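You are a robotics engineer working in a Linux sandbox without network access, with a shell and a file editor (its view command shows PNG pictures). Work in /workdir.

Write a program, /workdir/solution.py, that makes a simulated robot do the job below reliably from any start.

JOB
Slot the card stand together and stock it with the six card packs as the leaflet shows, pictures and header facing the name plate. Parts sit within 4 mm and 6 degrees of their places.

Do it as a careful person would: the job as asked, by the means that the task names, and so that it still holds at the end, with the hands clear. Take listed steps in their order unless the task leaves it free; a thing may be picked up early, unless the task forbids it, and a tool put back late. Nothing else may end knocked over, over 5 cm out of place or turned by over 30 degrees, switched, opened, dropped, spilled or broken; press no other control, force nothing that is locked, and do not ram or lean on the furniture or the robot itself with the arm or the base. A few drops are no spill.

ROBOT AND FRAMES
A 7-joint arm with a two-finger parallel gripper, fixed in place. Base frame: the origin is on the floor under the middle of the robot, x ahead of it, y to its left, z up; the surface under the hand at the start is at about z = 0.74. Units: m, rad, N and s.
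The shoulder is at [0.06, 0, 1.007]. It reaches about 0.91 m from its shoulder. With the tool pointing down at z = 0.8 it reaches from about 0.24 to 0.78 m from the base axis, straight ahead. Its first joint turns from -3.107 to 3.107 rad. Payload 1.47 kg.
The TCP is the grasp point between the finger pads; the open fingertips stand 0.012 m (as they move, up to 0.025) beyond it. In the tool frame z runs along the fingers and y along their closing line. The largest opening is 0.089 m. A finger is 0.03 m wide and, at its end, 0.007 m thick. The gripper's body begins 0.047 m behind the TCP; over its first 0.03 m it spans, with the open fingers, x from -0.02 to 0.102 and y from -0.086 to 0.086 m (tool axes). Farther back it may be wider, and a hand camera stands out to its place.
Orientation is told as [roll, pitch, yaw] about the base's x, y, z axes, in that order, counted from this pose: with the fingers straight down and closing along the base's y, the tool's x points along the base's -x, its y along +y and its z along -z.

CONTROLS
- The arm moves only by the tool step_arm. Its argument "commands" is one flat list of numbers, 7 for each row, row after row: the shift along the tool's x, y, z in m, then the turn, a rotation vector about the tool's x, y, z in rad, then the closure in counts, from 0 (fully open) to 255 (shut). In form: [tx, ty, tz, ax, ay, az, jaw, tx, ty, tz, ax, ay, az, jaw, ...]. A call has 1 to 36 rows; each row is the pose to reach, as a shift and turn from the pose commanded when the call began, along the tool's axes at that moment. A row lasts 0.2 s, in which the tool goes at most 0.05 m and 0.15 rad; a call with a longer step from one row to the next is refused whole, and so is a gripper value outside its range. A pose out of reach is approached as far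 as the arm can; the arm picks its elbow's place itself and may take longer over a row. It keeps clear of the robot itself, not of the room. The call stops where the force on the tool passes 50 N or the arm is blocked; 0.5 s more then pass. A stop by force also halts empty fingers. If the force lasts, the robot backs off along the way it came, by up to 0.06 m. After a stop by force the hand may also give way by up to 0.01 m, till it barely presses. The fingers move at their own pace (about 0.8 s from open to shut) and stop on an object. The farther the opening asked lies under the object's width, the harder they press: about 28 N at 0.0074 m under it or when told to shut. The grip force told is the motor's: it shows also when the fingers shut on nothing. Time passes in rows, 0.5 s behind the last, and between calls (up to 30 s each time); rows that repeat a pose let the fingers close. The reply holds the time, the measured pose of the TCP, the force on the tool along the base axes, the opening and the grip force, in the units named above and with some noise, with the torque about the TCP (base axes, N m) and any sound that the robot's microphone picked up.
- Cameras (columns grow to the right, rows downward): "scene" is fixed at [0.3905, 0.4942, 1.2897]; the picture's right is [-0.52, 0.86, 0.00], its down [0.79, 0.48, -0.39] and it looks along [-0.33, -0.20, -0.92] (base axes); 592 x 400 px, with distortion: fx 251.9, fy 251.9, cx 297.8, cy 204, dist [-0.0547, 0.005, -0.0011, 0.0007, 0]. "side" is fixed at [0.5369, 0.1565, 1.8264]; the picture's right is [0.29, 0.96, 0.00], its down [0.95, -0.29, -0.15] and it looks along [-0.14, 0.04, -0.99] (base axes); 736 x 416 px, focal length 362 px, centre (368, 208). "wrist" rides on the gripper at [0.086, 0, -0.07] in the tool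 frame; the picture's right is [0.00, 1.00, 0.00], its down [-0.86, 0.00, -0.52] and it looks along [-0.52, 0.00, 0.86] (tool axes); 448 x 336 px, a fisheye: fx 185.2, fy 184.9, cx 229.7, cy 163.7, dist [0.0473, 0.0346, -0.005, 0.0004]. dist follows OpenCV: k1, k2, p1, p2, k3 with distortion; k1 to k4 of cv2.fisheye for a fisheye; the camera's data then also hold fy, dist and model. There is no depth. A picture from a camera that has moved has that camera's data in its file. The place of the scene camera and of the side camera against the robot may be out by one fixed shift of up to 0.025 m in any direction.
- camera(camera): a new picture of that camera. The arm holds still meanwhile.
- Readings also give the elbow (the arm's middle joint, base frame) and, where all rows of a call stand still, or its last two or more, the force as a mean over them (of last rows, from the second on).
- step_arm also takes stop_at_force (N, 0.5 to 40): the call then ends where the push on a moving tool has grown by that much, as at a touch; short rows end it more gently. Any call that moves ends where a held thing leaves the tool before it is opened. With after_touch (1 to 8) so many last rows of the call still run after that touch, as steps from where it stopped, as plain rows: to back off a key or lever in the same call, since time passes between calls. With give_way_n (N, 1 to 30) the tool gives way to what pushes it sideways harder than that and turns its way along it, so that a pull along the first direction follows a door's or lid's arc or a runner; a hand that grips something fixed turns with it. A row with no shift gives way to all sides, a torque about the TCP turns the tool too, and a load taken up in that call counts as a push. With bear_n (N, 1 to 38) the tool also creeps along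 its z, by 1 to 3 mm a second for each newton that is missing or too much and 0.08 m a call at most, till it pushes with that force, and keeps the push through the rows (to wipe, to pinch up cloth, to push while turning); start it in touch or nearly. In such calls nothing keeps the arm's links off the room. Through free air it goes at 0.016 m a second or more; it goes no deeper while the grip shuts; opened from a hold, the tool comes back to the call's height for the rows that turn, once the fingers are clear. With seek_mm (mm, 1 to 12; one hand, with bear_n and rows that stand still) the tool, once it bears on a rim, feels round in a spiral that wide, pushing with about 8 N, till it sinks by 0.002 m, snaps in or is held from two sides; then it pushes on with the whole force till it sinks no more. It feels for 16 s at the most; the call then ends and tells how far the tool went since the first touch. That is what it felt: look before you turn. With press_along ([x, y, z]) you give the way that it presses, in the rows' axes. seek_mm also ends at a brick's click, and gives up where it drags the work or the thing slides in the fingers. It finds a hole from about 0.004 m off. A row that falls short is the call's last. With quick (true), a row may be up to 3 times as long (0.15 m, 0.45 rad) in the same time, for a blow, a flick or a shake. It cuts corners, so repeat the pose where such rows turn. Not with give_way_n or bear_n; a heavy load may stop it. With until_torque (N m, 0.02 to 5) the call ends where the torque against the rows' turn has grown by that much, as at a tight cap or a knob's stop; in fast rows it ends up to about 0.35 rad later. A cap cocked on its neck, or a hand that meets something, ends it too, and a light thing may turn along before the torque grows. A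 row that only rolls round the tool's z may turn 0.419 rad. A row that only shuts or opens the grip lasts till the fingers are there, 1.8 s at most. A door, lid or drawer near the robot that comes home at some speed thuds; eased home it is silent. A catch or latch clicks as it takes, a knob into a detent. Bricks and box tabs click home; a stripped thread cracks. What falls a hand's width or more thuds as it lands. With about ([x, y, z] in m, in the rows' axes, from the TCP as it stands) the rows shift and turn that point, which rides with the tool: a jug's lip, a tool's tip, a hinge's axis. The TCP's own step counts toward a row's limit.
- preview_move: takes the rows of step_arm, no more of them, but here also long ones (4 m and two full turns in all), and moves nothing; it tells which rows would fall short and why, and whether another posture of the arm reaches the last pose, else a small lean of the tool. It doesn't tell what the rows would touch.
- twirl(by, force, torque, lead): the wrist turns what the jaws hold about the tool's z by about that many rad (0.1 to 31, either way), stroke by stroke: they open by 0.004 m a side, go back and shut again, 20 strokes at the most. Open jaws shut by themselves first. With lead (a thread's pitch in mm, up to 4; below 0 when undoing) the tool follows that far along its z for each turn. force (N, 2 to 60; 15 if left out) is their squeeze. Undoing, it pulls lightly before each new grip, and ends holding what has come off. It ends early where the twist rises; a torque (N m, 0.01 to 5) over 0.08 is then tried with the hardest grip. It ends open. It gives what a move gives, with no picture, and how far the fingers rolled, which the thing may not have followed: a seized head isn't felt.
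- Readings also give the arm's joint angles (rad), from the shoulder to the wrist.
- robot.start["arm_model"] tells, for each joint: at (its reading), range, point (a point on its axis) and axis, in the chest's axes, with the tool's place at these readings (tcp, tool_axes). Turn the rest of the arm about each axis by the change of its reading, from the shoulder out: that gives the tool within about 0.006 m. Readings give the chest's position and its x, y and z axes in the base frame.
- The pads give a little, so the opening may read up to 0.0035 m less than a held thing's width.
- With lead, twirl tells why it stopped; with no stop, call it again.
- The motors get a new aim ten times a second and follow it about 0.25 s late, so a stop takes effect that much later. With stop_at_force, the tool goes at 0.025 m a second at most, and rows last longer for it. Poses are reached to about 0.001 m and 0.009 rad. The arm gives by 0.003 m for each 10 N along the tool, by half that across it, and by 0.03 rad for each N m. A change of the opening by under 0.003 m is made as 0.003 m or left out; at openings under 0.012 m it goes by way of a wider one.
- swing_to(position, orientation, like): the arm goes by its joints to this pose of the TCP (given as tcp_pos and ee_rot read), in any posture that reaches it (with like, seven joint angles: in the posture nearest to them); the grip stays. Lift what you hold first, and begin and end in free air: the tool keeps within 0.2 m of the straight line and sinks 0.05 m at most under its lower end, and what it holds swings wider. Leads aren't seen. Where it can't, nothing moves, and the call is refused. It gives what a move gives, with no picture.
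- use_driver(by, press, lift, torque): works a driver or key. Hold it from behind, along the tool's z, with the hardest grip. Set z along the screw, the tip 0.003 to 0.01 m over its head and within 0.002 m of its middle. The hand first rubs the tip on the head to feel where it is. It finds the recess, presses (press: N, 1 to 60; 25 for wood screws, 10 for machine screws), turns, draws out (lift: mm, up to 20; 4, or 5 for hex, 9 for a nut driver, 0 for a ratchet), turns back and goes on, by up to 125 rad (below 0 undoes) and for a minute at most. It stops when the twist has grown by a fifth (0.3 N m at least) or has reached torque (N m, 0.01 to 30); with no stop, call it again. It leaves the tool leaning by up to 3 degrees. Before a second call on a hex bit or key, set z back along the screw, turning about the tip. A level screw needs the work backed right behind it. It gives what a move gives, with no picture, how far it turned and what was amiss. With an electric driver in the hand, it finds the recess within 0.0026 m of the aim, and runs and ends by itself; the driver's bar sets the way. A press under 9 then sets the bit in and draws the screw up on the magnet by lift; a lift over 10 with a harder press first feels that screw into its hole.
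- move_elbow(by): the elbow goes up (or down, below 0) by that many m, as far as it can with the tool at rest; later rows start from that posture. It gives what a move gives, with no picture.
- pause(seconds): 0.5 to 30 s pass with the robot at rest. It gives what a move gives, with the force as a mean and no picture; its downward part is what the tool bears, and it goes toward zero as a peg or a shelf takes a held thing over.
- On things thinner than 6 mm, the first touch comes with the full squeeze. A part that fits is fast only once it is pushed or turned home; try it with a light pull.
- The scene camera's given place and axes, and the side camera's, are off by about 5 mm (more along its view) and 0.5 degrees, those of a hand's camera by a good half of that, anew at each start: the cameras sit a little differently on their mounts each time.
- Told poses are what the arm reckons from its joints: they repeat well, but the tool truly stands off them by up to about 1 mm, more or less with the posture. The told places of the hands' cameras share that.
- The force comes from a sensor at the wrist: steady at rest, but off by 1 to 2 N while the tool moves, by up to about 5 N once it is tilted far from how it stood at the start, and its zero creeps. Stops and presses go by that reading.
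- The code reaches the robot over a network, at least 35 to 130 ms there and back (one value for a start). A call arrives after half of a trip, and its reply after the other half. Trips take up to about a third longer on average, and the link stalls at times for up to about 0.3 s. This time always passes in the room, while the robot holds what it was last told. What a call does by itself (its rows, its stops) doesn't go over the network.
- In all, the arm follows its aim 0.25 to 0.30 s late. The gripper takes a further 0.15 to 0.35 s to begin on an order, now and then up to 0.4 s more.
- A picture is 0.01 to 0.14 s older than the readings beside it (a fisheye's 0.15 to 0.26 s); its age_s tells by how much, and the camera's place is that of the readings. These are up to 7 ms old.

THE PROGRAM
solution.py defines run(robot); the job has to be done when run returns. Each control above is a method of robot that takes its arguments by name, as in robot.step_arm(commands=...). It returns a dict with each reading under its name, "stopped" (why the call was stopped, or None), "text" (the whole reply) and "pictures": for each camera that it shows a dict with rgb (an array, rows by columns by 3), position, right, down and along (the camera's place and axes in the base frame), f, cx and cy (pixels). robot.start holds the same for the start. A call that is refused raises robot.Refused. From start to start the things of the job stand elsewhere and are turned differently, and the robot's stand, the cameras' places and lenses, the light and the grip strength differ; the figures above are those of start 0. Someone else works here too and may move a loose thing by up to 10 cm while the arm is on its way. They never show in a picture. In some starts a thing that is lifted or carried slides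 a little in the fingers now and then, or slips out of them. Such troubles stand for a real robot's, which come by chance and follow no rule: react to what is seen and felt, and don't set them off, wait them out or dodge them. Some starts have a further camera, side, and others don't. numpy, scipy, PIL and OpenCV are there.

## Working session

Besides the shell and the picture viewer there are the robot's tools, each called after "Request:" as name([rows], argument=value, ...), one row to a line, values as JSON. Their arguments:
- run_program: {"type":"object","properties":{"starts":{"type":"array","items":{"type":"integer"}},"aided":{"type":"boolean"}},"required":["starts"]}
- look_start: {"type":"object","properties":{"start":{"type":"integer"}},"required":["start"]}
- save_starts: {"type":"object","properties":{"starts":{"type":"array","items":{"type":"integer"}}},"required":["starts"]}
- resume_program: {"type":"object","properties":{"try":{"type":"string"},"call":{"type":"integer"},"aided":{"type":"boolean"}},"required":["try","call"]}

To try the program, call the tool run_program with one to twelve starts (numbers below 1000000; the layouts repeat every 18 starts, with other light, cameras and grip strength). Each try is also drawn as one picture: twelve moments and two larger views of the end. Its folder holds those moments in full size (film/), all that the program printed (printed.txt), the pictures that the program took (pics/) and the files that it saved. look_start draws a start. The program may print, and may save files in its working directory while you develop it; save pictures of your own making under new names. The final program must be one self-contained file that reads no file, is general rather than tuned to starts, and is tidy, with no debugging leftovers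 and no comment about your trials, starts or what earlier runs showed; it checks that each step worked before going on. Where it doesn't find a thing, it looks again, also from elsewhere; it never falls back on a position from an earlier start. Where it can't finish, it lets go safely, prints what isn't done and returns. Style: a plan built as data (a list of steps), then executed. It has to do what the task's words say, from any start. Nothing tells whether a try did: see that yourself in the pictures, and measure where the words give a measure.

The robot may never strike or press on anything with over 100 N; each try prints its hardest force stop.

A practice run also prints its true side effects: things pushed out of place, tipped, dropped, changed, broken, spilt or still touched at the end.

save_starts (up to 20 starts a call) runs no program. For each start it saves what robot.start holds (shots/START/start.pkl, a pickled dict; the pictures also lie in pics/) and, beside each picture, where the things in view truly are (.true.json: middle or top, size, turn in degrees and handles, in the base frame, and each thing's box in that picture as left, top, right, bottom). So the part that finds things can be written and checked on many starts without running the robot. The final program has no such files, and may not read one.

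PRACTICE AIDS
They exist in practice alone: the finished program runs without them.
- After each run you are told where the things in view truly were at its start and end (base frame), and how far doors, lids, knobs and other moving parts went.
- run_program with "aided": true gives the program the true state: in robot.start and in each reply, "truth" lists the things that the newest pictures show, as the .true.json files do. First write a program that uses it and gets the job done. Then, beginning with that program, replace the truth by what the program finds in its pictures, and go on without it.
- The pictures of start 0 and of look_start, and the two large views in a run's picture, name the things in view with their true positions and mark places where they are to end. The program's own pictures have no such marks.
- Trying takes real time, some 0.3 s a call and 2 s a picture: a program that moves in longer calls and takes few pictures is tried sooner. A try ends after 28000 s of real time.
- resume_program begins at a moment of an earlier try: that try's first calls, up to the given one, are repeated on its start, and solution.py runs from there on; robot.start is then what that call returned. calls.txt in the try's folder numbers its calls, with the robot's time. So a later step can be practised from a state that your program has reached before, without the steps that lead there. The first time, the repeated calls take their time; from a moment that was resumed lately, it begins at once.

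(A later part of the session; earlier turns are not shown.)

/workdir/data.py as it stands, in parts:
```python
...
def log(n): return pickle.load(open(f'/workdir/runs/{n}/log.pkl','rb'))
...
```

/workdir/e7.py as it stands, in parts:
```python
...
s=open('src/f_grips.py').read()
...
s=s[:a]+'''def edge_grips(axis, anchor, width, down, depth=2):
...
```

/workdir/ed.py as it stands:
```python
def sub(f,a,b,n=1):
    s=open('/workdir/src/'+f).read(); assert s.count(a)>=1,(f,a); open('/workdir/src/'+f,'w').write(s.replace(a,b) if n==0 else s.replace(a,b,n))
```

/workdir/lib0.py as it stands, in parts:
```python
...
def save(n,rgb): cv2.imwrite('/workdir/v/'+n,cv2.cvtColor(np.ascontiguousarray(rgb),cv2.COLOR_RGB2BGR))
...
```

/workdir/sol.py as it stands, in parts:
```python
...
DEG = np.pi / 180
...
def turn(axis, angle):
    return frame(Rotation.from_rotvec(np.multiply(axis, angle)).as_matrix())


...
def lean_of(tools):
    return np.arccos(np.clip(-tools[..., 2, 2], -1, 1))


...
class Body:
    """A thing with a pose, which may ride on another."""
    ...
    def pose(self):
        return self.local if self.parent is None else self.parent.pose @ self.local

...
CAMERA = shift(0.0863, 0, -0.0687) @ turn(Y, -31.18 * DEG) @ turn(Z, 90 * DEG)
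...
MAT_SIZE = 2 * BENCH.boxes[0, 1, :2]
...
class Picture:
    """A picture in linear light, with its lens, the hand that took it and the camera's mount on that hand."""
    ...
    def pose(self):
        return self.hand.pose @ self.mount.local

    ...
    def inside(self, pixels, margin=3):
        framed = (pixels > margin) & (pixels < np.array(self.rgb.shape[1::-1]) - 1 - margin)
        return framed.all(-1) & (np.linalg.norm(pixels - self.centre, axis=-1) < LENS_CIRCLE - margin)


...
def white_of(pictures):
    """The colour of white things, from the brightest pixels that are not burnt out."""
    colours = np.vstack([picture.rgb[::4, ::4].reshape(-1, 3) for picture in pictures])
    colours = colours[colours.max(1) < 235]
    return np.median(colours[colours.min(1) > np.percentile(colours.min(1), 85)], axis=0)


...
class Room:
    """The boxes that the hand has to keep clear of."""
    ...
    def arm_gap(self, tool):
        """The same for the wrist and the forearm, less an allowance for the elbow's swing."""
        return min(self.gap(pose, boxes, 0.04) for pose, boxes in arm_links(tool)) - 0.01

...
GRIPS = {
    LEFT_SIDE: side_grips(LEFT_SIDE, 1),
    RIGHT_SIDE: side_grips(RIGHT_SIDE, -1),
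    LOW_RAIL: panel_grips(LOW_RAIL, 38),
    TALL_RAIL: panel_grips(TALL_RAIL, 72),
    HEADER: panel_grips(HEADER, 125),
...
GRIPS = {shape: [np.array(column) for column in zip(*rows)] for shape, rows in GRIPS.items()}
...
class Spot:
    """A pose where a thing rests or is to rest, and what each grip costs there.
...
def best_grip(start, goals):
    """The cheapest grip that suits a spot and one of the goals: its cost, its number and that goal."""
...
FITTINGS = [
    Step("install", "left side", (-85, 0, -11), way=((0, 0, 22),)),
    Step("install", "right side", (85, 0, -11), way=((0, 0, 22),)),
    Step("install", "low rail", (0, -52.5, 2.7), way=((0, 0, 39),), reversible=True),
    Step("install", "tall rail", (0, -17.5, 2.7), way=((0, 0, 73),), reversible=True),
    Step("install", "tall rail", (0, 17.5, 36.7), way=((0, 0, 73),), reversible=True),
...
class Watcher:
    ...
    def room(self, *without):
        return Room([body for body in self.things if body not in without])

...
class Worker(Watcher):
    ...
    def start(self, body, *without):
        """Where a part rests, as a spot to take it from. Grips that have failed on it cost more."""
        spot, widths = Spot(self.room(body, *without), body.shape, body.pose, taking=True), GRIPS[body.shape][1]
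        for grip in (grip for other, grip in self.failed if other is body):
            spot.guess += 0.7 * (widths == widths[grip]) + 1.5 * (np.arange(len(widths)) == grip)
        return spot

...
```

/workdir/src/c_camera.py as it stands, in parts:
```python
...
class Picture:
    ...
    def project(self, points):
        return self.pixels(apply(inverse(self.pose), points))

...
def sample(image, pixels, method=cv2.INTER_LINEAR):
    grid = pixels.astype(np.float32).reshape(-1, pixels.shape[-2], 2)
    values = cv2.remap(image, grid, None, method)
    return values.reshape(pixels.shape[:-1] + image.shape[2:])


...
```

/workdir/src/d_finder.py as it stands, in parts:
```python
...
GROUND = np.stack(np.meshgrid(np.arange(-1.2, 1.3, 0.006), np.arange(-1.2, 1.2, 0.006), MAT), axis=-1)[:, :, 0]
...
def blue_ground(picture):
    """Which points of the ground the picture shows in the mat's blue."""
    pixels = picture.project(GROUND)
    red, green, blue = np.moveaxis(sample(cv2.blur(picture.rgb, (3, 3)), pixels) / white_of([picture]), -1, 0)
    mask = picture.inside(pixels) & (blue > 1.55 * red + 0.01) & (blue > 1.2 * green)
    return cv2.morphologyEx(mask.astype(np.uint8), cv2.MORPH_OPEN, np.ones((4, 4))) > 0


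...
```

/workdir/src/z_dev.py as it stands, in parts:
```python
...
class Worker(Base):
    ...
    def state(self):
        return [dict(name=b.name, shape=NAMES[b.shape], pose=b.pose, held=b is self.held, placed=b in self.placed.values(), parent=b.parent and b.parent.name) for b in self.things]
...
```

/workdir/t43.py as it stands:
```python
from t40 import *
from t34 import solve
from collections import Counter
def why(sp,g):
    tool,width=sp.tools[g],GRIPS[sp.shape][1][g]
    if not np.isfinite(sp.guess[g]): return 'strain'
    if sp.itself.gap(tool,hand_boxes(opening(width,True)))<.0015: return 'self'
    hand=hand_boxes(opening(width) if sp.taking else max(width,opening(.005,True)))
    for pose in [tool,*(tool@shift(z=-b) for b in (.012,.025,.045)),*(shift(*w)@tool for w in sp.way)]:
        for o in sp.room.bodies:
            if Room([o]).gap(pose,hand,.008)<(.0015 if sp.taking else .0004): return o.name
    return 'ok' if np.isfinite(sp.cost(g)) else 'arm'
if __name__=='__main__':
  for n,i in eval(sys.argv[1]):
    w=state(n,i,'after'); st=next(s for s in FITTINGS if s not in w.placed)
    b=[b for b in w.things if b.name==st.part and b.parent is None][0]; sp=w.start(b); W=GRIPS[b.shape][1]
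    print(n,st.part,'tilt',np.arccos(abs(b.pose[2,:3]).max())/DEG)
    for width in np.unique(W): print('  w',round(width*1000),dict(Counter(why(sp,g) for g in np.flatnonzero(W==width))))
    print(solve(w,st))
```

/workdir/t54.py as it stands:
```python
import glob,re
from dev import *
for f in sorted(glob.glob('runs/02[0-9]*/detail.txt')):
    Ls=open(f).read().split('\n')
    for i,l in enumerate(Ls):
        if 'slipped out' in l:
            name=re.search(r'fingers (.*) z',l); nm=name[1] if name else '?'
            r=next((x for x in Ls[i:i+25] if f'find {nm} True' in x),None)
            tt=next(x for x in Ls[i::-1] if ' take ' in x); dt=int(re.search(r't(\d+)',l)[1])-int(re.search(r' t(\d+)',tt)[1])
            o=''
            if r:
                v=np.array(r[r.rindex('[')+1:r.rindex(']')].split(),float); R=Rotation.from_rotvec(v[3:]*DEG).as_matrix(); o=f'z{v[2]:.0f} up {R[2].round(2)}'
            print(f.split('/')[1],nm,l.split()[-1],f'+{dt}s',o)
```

```bash
cd /workdir && python t54.py | grep -v "^02[2357]" ; cat > t62.py <<'E'
from t43 import *
w=state('029_start79',52,'after'); st=next(s for s in FITTINGS if s not in w.placed)
b=[b for b in w.things if b.name==st.part and b.parent is None][0]; sp=w.start(b); W=GRIPS[b.shape][1]
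print(b.pose.round(3))
for width in np.unique(W): print('  w',round(width*1000),dict(Counter(why(sp,g) for g in np.flatnonzero(W==width))))
bare=Spot(Room([x for x in w.things if x not in w.placed.values() and x is not b]),b.shape,b.pose,taking=True); print(best_grip(bare,[bare])[:2])
for g in range(len(W)):
    if np.isfinite(sp.guess[g]): print(g,round(W[g]*1000),round(lean_of(sp.tools[g])/DEG),sp.guess[g].round(1),why(sp,g),[(o.name,round(Room([o]).arm_gap(sp.tools[g])*1000)) for o in sp.room.bodies if Room([o]).arm_gap(sp.tools[g])<.003])
E
python t62.py | head -40; sed -n 1,30p runs/029_start70/detail.txt | cut -c1-200; grep -n "mat_frame" -A32 src/d_finder.py | sed -n 1,60p
```

```text
020_start0 header z0.901 +2s z752 up [ 0. -0.  1.]
020_start14 shelf z0.882 +4s z762 up [0.01 1.   0.  ]
020_start17 shelf z0.936 +4s z747 up [0.01 0.   1.  ]
020_start17 shelf z0.832 +1s z746 up [-0.  0.  1.]
020_start17 rose pack z0.993 +10s z880 up [ 0.98  0.17 -0.12]
020_start4 sunflower pack z1.036 +8s z763 up [ 0.03  0.99 -0.14]
020_start9 header z0.900 +2s z752 up [-0.01 -0.07  1.  ]
020_start9 shelf z1.054 +6s z748 up [ 0. -0.  1.]
020_start9 rose pack z1.082 +6s z770 up [-0.38 -0.92 -0.  ]
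021_start19 shelf z1.041 +4s z746 up [ 0.01 -0.    1.  ]
021_start19 shelf z0.921 +4s z746 up [ 0.01 -0.    1.  ]
021_start21 right side z0.963 +3s z753 up [ 0.08 -0.01  1.  ]
021_start21 shelf z0.964 +4s z746 up [-0. -0.  1.]
021_start21 rose pack z1.013 +5s z784 up [-0.  0.  1.]
021_start23 header z0.969 +3s z752 up [-0. -0.  1.]
021_start23 shelf z1.064 +5s z747 up [ 0. -0.  1.]
021_start23 shelf z0.916 +3s z747 up [ 0.   -0.01  1.  ]
021_start23 shelf z0.976 +5s z759 up [-0.   -1.    0.02]
021_start24 shelf z1.065 +10s z751 up [-0.01 -0.01  1.  ]
021_start24 shelf z0.882 +3s z746 up [-0.  0.  1.]
021_start24 shelf z0.959 +6s z746 up [-0. -0.  1.]
024_start40 shelf z0.962 +3s z747 up [0. 0. 1.]
024_start40 rose pack z1.084 +9s z784 up [ 0. -0. -1.]
024_start43 low rail z0.906 +3s z766 up [0.   1.   0.01]
024_start43 strawberry pack z0.906 +4s z754 up [-0.02  1.   -0.02]
024_start43 strawberry pack z0.890 +4s z784 up [-0. -0. -1.]
028_start65 rose pack z1.082 +8s 
029_start70 shelf z1.064 +12s z761 up [ 0.    1.   -0.04]
029_start70 shelf z1.033 +5s z748 up [-0.   -0.01  1.  ]
029_start70 strawberry pack z0.903 +4s z754 up [0.   1.   0.02]
029_start73 shelf z0.975 +8s z791 up [-0.51 -0.01 -0.86]
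029_start74 rose pack z0.918 +4s z756 up [ 0.   -1.   -0.01]
029_start78 sunflower pack z0.977 +8s z784 up [ 0. -0.  1.]
{'l': 626, 'r': 626, 'low': 558, 'tall': 582, 'head': 434, 'shelf': 1220, 'pack': 2224}
[[ 0.054 -0.999 -0.002  0.934]
 [ 0.999  0.054 -0.     0.261]
 [ 0.    -0.002  1.     0.746]
 [ 0.     0.     0.     1.   ]]
  w 4 {'strain': 796}
  w 29 {'strain': 424}
(inf, None)
  >> 2.0 [] None
** t54 #9 TROUBLE the mat is nowhere to be seen None z1.096
   at ['attempt', 'survey', 'find_bench']
  feel False -0.0 -0.3 -0.2 -0.2 0.1 -0.0 | 0.1 -0.3 0.4
  find rack True 7 0.93/1294 2s [405.8 233.7 746.    0.    0.  -90.5]
  find plinth True 7 1.00/486 1s [522.8 -16.8 764.   -0.    0.  -90.5]
adjust 10 #20 2.6 2.1 -2.0 -0.0 0.0 -0.3 rack:0.97 low :0.97 tall:0.93 tall:0.95 left:0.92 righ:0.94 head:0.92 plin:0.99
  find strawberry pack True 10 0.93/382 2s [ 417.3 -455.6  750.5   64.   -77.1  -76.8]
  find strawberry pack True 10 0.96/367 2s [ 468.9 -239.2  784.6    0.1    0.7   94.2]
  find sunflower pack True 10 0.98/457 2s [ 540.  -294.6  785.  -177.   -32.    -0. ]
  find sunflower pack True 10 0.89/385 2s [ 378.3 -298.2  784.5   -0.8   -0.8  102.7]
  find rose pack True 10 0.98/445 2s [ 549.2 -458.2  750.4   -8.   123.7 -122.4]
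  find rose pack True 10 0.98/339 2s [ 423.5 -259.6  784.9  121.2  133.1   -1. ]
  find shelf True 10 0.97/464 3s [664.  -18.2 747.6  -0.2  -0.2  89.5]
  find shelf True 10 0.97/413 2s [ 666.4 -268.8  748.     0.2   -0.4  -90.7]
  find shelf True 10 0.97/386 2s [ 612.9 -299.4  747.9   -0.3    0.3  -91.4]
read turned rose pack
read turned rose pack
adjust 10 #20 2.4 2.1 -1.9 0.0 0.0 -0.3 rack:0.98 low :0.97 tall:0.94 tall:0.96 left:0.92 righ:0.95 head:0.92 plin:0.99 stra:0.98 stra:0.99 sunf:0.98 sunf:0.97 rose:0.99 rose:0.98 shel:0.97 shel:0.98 
move left side final w5 lean 0>0
20 t137 take left side 0.90/107 d[0.0 0.1 0.0 0.1 0.1 -0.0] hand[-1.8 -0.9 0.7] 
  feel False -0.4 -0.4 -0.1 -0.3 -0.2 0.2 | 0.1 0.1 0.0
21 t142 take left side 0.85/108 d[0.2 0.1 0.2 -0.1 0.4 -0.1] hand[-1.7 -1.1 0.7] 
  feel False -0.5 -0.2 -0.7 -0.1 0.3 0.1 | -0.2 0.2 -0.3
22 t150 measure_load left side 0.95/111 d[0.2 -0.1 0.5 -0.2 -0.1 -0.0] hand[-0.2 -1.2 0.5] 
  >> 152.9 ["stopped in row 7: the force on the tool changed by as much as was asked; the commanded pose now lies on the row's line, as far along as the tool got"] stopped in row 7: the force on the t
  feel True 0.7 -0.3 -7.1 -0.1 0.2 -0.0 | 0.3 0.2 0.6
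23 t156 put left side 0.91/103 d[-0.1 -0.3 0.3 0.1 0.4 0.1] hand[-0.4 -0.8 0.4] 
move right side final w5 lean 0>0
24 t162 take right side 0.94/100 d[0.2 -0.1 0.0 0.1 0.0 -0.1] hand[-1.8 -1.2 0.2] 
24:def mat_frame(points):
25-    """The frame on the middle of the mat, with y away from the robot, or None if these points do not span it."""
26-    fits = []
27-    for yaw in np.arange(0, 360, 0.25) * DEG:
28-        low, high = np.percentile(points[::3] @ turn(Z, yaw)[:3, :2], (0.2, 99.8), axis=0)
29-        if high[0] - low[0] > high[1] - low[1] and low[1] + high[1] > 0:
30-            fits.append((np.prod(high - low), yaw, low, high))
31-    _, yaw, low, high = min(fits)
32-    if (np.abs(high - low - MAT_SIZE) < (0.03, 0.06)).all():
33-        return turn(Z, yaw) @ shift((low[0] + high[0]) / 2, low[1] + MAT_SIZE[1] / 2 - 0.01, MAT)
34-    return None
35-
36-
37-# Each hue is a range of log(red / green) and log(blue / green): its two ends and its width.
38-HUES = {
39-    "blue": ((-0.48, 0.72), (-0.22, 0.47), 0.08),
40-    "white": ((-0.03, 0.02), (0.16, -0.13), 0.07),
41-    "walnut": ((0.24, -0.1), (0.62, -0.52), 0.08),
42-    "pine": ((0.21, -0.42), (0.47, -0.8), 0.08),
43-    "oak": ((0.26, -0.2), (0.8, -1.2), 0.15),
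44-    "plum": ((1.3, 0.62), (1.7, 0.8), 0.12),
45-    "pink": ((0.62, 0.24), (0.9, 0.33), 0.1),
46-    "yellow": ((0.27, -1.35), (0.44, -2.7), 0.14),
47-    "red": ((1.6, 0.15), (2.3, 0.22), 0.25),
48-}
49-CARD = ("white", box((-30, 30), (-11, -9), (-30, 30))), (None, box((-20, 20), (-11, -9), (-24, 24)))
50-
51-# The hue of each thing, and the patches on it that have another.
52-LOOKS = {
53-    "bench": ("white", ("blue", BENCH.boxes[0] + (0 * Z, np.full(3, 0.1 * MM)))),
54-    "rack": ("oak",),
55-    "plinth": ("walnut", ("white", box((-50, 50), (-74, -61), (-1, 1)))),
56-    "left side": ("oak",), "right side": ("oak",), "low rail": ("oak",), "tall rail": ("oak",),
```

```bash
cd /workdir && sed -n 1,23p src/d_finder.py; cat data.py | head -40; cat > t63.py <<'E'
from data import *
from PIL import Image
L=log('029_start70')
mount=Body('camera',None,CAMERA); acc=None; ims=[]
for i in range(11):
    p=Picture(L[i]['pic'],mount,L[i]['width']); b=blue_ground(p); acc=b if acc is None or i==9 else acc|b
    P=GROUND[acc]; fits=[]
    for yaw in np.arange(0,360,.5)*DEG:
        lo,hi=np.percentile(P[::3]@turn(Z,yaw)[:3,:2],(.2,99.8),axis=0)
        if hi[0]-lo[0]>hi[1]-lo[1] and lo[1]+hi[1]>0: fits.append((np.prod(hi-lo),yaw/DEG,tuple((hi-lo-MAT_SIZE).round(3))))
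    print(i,b.sum(),min(fits)[1:] if fits else None)
    ims.append(L[i]['pic']['rgb'])
Image.fromarray(np.vstack([np.hstack(ims[:3]),np.hstack(ims[8:11])]).astype('uint8')).save('v/s.png')
E
python t63.py
```

```text
# ---------------------------------------------------------------- finding things

GROUND = np.stack(np.meshgrid(np.arange(-1.2, 1.3, 0.006), np.arange(-1.2, 1.2, 0.006), MAT), axis=-1)[:, :, 0]
SPACE = np.mgrid[-0.36:0.6:0.009, -0.31:0.34:0.009, 0.002:0.2:0.012].reshape(3, -1).T


def white_of(pictures):
    """The colour of white things, from the brightest pixels that are not burnt out."""
    colours = np.vstack([picture.rgb[::4, ::4].reshape(-1, 3) for picture in pictures])
    colours = colours[colours.max(1) < 235]
    return np.median(colours[colours.min(1) > np.percentile(colours.min(1), 85)], axis=0)


def blue_ground(picture):
    """Which points of the ground the picture shows in the mat's blue."""
    pixels = picture.project(GROUND)
    red, green, blue = np.moveaxis(sample(cv2.blur(picture.rgb, (3, 3)), pixels) / white_of([picture]), -1, 0)
    mask = picture.inside(pixels) & (blue > 1.55 * red + 0.01) & (blue > 1.2 * green)
    return cv2.morphologyEx(mask.astype(np.uint8), cv2.MORPH_OPEN, np.ones((4, 4))) > 0


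from dev import *
import os
def logs():
    out=[]
    for f in sorted(glob.glob('/workdir/runs/0*/log.pkl')):
        n=os.path.basename(os.path.dirname(f))
        if int(n[:3])>=14: out.append(n)
    return out
def log(n): return pickle.load(open(f'/workdir/runs/{n}/log.pkl','rb'))
def survey_of(n):
    L=[l for l in log(n)[:35] if l["tag"]=="survey" and "after" in l]; return L
0 3739 (np.float64(269.0), (np.float64(-0.013), np.float64(-0.012)))
1 5606 (np.float64(269.0), (np.float64(-0.005), np.float64(0.104)))
2 5468 (np.float64(268.5), (np.float64(-0.004), np.float64(0.107)))
3 4746 (np.float64(269.0), (np.float64(-0.005), np.float64(0.104)))
4 5221 (np.float64(269.0), (np.float64(-0.004), np.float64(0.104)))
5 3483 (np.float64(268.5), (np.float64(-0.003), np.float64(0.102)))
6 4165 (np.float64(269.0), (np.float64(-0.002), np.float64(0.104)))
7 976 (np.float64(269.0), (np.float64(-0.002), np.float64(0.105)))
8 1826 (np.float64(268.5), (np.float64(0.003), np.float64(0.104)))
9 2451 (np.float64(180.0), (np.float64(-0.238), np.float64(-0.188)))
10 5238 (np.float64(269.5), (np.float64(-0.005), np.float64(-0.015)))
```

View /workdir/v/s.png

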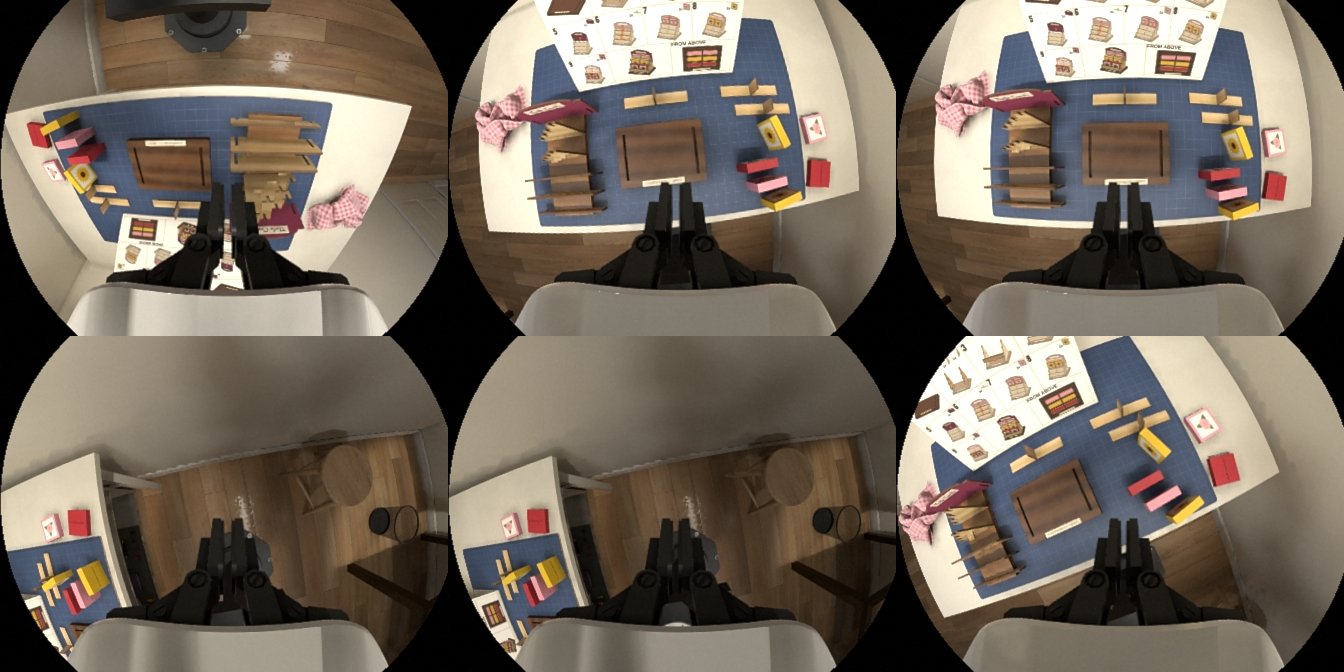

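```bash
cd /workdir && cat > t64.py <<'E'
from data import *
from PIL import Image
L=log('029_start70')
mount=Body('camera',None,CAMERA)
p=Picture(L[1]['pic'],mount,L[1]['width']); b=blue_ground(p)
n,lab,st,c=cv2.connectedComponentsWithStats(b.astype(np.uint8))
for k in range(1,n): 
    px=p.project(GROUND[lab==k]); print(k,st[k,4],GROUND[lab==k].mean(0).round(2),px.mean(0).round(), sample(p.rgb,px).mean(0).round(), white_of([p]))
E
python t64.py; grep -n "def inside" -A8 src/c_camera.py; grep -n "class Picture" -A45 src/c_camera.py
```

```text
1 331 [ 0.49 -0.36  0.75] [342. 151.] [32. 35. 46.] [193.271 161.604 122.859]
2 3832 [ 0.61 -0.1   0.75] [241. 122.] [34. 39. 53.] [193.271 161.604 122.859]
3 24 [ 0.43 -0.03  0.75] [225. 191.] [27. 30. 37.] [193.271 161.604 122.859]
4 82 [ 0.94 -0.03  0.75] [202.  17.] [253. 253. 252.] [193.271 161.604 122.859]
5 24 [ 0.39 -0.03  0.75] [225. 208.] [26. 29. 36.] [193.271 161.604 122.859]
6 103 [0.96 0.1  0.75] [160.  21.] [254. 254. 253.] [193.271 161.604 122.859]
7 16 [0.82 0.21 0.75] [128.  65.] [254. 254. 253.] [193.271 161.604 122.859]
8 718 [0.82 0.3  0.75] [101.  74.] [40. 48. 67.] [193.271 161.604 122.859]
9 119 [0.95 0.25 0.75] [117.  34.] [254. 254. 253.] [193.271 161.604 122.859]
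10 28 [1.04 0.31 0.75] [105.  20.] [254. 255. 254.] [193.271 161.604 122.859]
11 217 [0.58 0.35 0.75] [ 88. 151.] [55. 61. 75.] [193.271 161.604 122.859]
12 53 [0.43 0.35 0.75] [ 94. 203.] [59. 62. 72.] [193.271 161.604 122.859]
13 59 [0.48 0.35 0.75] [ 92. 185.] [51. 53. 62.] [193.271 161.604 122.859]
48:    def inside(self, pixels, margin=3):
49-        framed = (pixels > margin) & (pixels < np.array(self.rgb.shape[1::-1]) - 1 - margin)
50-        return framed.all(-1) & (np.linalg.norm(pixels - self.centre, axis=-1) < LENS_CIRCLE - margin)
51-
52-
53-def sample(image, pixels, method=cv2.INTER_LINEAR):
54-    grid = pixels.astype(np.float32).reshape(-1, pixels.shape[-2], 2)
55-    values = cv2.remap(image, grid, None, method)
56-    return values.reshape(pixels.shape[:-1] + image.shape[2:])
9:class Picture:
10-    """A picture in linear light, with its lens, the hand that took it and the camera's mount on that hand."""
11-
12-    def __init__(self, data, mount, width):
13-        self.rgb = data["rgb"].astype(np.float32) ** 2 / 255
14-        axes = np.array([data["right"], data["down"], data["along"]]).T
15-        told = frame(Rotation.from_matrix(axes).as_matrix(), data["position"])
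16-        self.hand, self.mount, self.width = Body("hand", None, told @ inverse(CAMERA)), mount, width
17-        self.focal = np.array([data["f"], data.get("fy", data["f"])])
18-        self.centre = np.array([data["cx"], data["cy"]])
19-        self.dist = data["dist"]
20-        spots = self.grid()[60:280:7, 70:380:7].reshape(-1, 2)
21-        self.grain = np.percentile(edge_profiles(self, spots, np.tile((0.6, 0.8), (len(spots), 1)), PROFILE_STEP), 45)
22-
23-    @property
24-    def pose(self):
25-        return self.hand.pose @ self.mount.local
26-
27-    def bend(self, angle):
28-        k, a2 = self.dist, angle * angle
29-        return angle * (1 + a2 * (k[0] + a2 * (k[1] + a2 * (k[2] + a2 * k[3]))))
30-
31-    def pixels(self, local):
32-        """Pixels of points given in the camera's frame."""
33-        off = np.hypot(local[..., 0], local[..., 1]) + 1e-12
34-        return local[..., :2] * (self.bend(np.arctan2(off, local[..., 2])) / off)[..., None] * self.focal + self.centre
35-
36-    def project(self, points):
37-        return self.pixels(apply(inverse(self.pose), points))
38-
39-    def grid(self):
40-        return np.stack(np.indices(self.rgb.shape[:2])[::-1], axis=-1)
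41-
42-    def rays(self):
43-        """The direction of each pixel, in the base frame."""
44-        plane, angles = (self.grid() - self.centre) / self.focal, np.linspace(0, 1.5, 200)
45-        angle = np.interp(np.linalg.norm(plane, axis=-1, keepdims=True), self.bend(angles), angles)
46-        return np.dstack([unit(plane) * np.sin(angle), np.cos(angle)]) @ self.pose[:3, :3].T
47-
48-    def inside(self, pixels, margin=3):
49-        framed = (pixels > margin) & (pixels < np.array(self.rgb.shape[1::-1]) - 1 - margin)
50-        return framed.all(-1) & (np.linalg.norm(pixels - self.centre, axis=-1) < LENS_CIRCLE - margin)
51-
52-
53-def sample(image, pixels, method=cv2.INTER_LINEAR):
54-    grid = pixels.astype(np.float32).reshape(-1, pixels.shape[-2], 2)
```

```bash
cd /workdir && cp -r src src_bak_ctx7 && cat ed.py && cat src/a_geometry.py | sed -n 1,173p | grep -n "^def \|^class \|self.points\|^import\|^from" && cat > e1.py <<'E'
from ed import *
sub('d_finder', "mask = picture.inside(pixels) & (blue > 1.55 * red + 0.01) & (blue > 1.2 * green)",
 "mask = picture.inside(pixels) & (blue > 1.55 * red + 0.01) & (blue > 1.2 * green) & (red < 0.6)")
E
grep -n "def sub" -A8 ed.py; cat t34.py
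```

```text
def sub(f,a,b,n=1):
    s=open('/workdir/src/'+f).read(); assert s.count(a)>=1,(f,a); open('/workdir/src/'+f,'w').write(s.replace(a,b) if n==0 else s.replace(a,b,n))
7:import contextlib
8:import functools
9:import itertools
10:from collections import namedtuple
12:import cv2
13:import numpy as np
14:from scipy.ndimage import distance_transform_edt
15:from scipy.spatial.transform import Rotation
22:class Trouble(Exception):
32:def frame(rotation=np.eye(3), position=(0, 0, 0)):
38:def shift(x=0.0, y=0.0, z=0.0):
42:def turn(axis, angle):
46:def flat(x, y, z, yaw):
50:def twist(step):
54:def untwist(pose):
58:def inverse(pose):
62:def apply(pose, points):
66:def dot(a, b):
70:def unit(vectors):
74:def yaw_of(pose):
78:def lean_of(tools):
82:def wrap(angle):
86:def apart(a, b):
97:def box(x, y, z):
103:def within(boxes, points):
107:def lowest(pose, boxes):
111:def oblong(u, v):
115:def prism(outline, axis, span, only=None):
135:def mark(outline, axis, level, facing):
142:class Shape:
154:        self.points, self.tangents, self.order = rows[:, 0], rows[:, 1], np.array(order, int)
158:class Body:
1:def sub(f,a,b,n=1):
2-    s=open('/workdir/src/'+f).read(); assert s.count(a)>=1,(f,a); open('/workdir/src/'+f,'w').write(s.replace(a,b) if n==0 else s.replace(a,b,n))
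# planner dry run for dropped parts
from t3 import world
from dev import *
import time
print({k:len(v[0]) for k,v in zip('l r low tall head shelf pack'.split(),GRIPS.values())})
def setup(i,upto):
    w=Worker.__new__(Worker); w.things,_=world(i); w.bench,_,w.rack=w.things[:3]; w.plinth=[b for b in w.things if b.name=='plinth'][0]; w.placed={}; w.failed=[]
    for st in FITTINGS[:upto]:
        b=[b for b in w.things if b.name==st.part and b not in w.placed.values()][0]; b.put(w.place(st),w.plinth); w.placed[st]=b
    return w
def solve(w,st):
    out=[]
    for hop in range(6):
        m=next(filter(None,w.moves(st)),None)
        if m is None:
            try: b,f,l=w.way_out(st)
            except Trouble: return out+['FAIL']
            d=(l-f)[:3,3]; b.put(shift(*d-.008*unit(d))@b.pose); out.append(f'PUSH {np.linalg.norm(d):.2f} lean {lean_of(f)/DEG:.0f}'); continue
        b,g,goal,fin=m; L=lambda T:int(lean_of(T)/DEG+.5)
        out.append(f"{b.name[:3]} w{GRIPS[b.shape][1][g]*1000:.0f} {L(b.pose@GRIPS[b.shape][0][g])}>{L(goal.tools[g])}")
        b.put(goal.pose)
        if fin: return out
    return out+['LOOP']
if __name__=='__main__':
  rng=np.random.default_rng(int(sys.argv[1]))
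  for j,k in enumerate(eval(sys.argv[2])):
    i=rng.integers(18); w=setup(i,k); st=FITTINGS[k]; b=[b for b in w.things if b.name==st.part and b not in w.placed.values()][0]
    room=w.room(b)
    for _ in range(1000):
        t=rng.random(); c=t*w.plinth.pose[:3,3]+(1-t)*b.pose[:3,3]+rng.normal(size=3)*.06
        lie=LIES[b.shape][rng.integers(1,3)]
        if b.shape is SHELF and rng.random()<.5: lie=turn(Y,147*DEG)
        T=flat(c[0],c[1],0,rng.random()*7)@lie@shift(*-b.shape.boxes[:,0].mean(0)); T=shift(z=MAT-lowest(T,b.shape.boxes))@T
        if room.gap(shift(z=.003)@T,b.shape.boxes)>.002 and np.abs((inverse(w.bench.pose)@T)[:2,3]/(.39,.28)).max()<.9: break
    if len(sys.argv)>3 and j not in eval(sys.argv[3]): continue
    b.put(T); t=time.time(); print(i,st.part,fmt(inverse(w.bench.pose)@T)[:3].round(),(lie[2,:3]).round(1),solve(w,st),f'{time.time()-t:.0f}s',flush=True)
```

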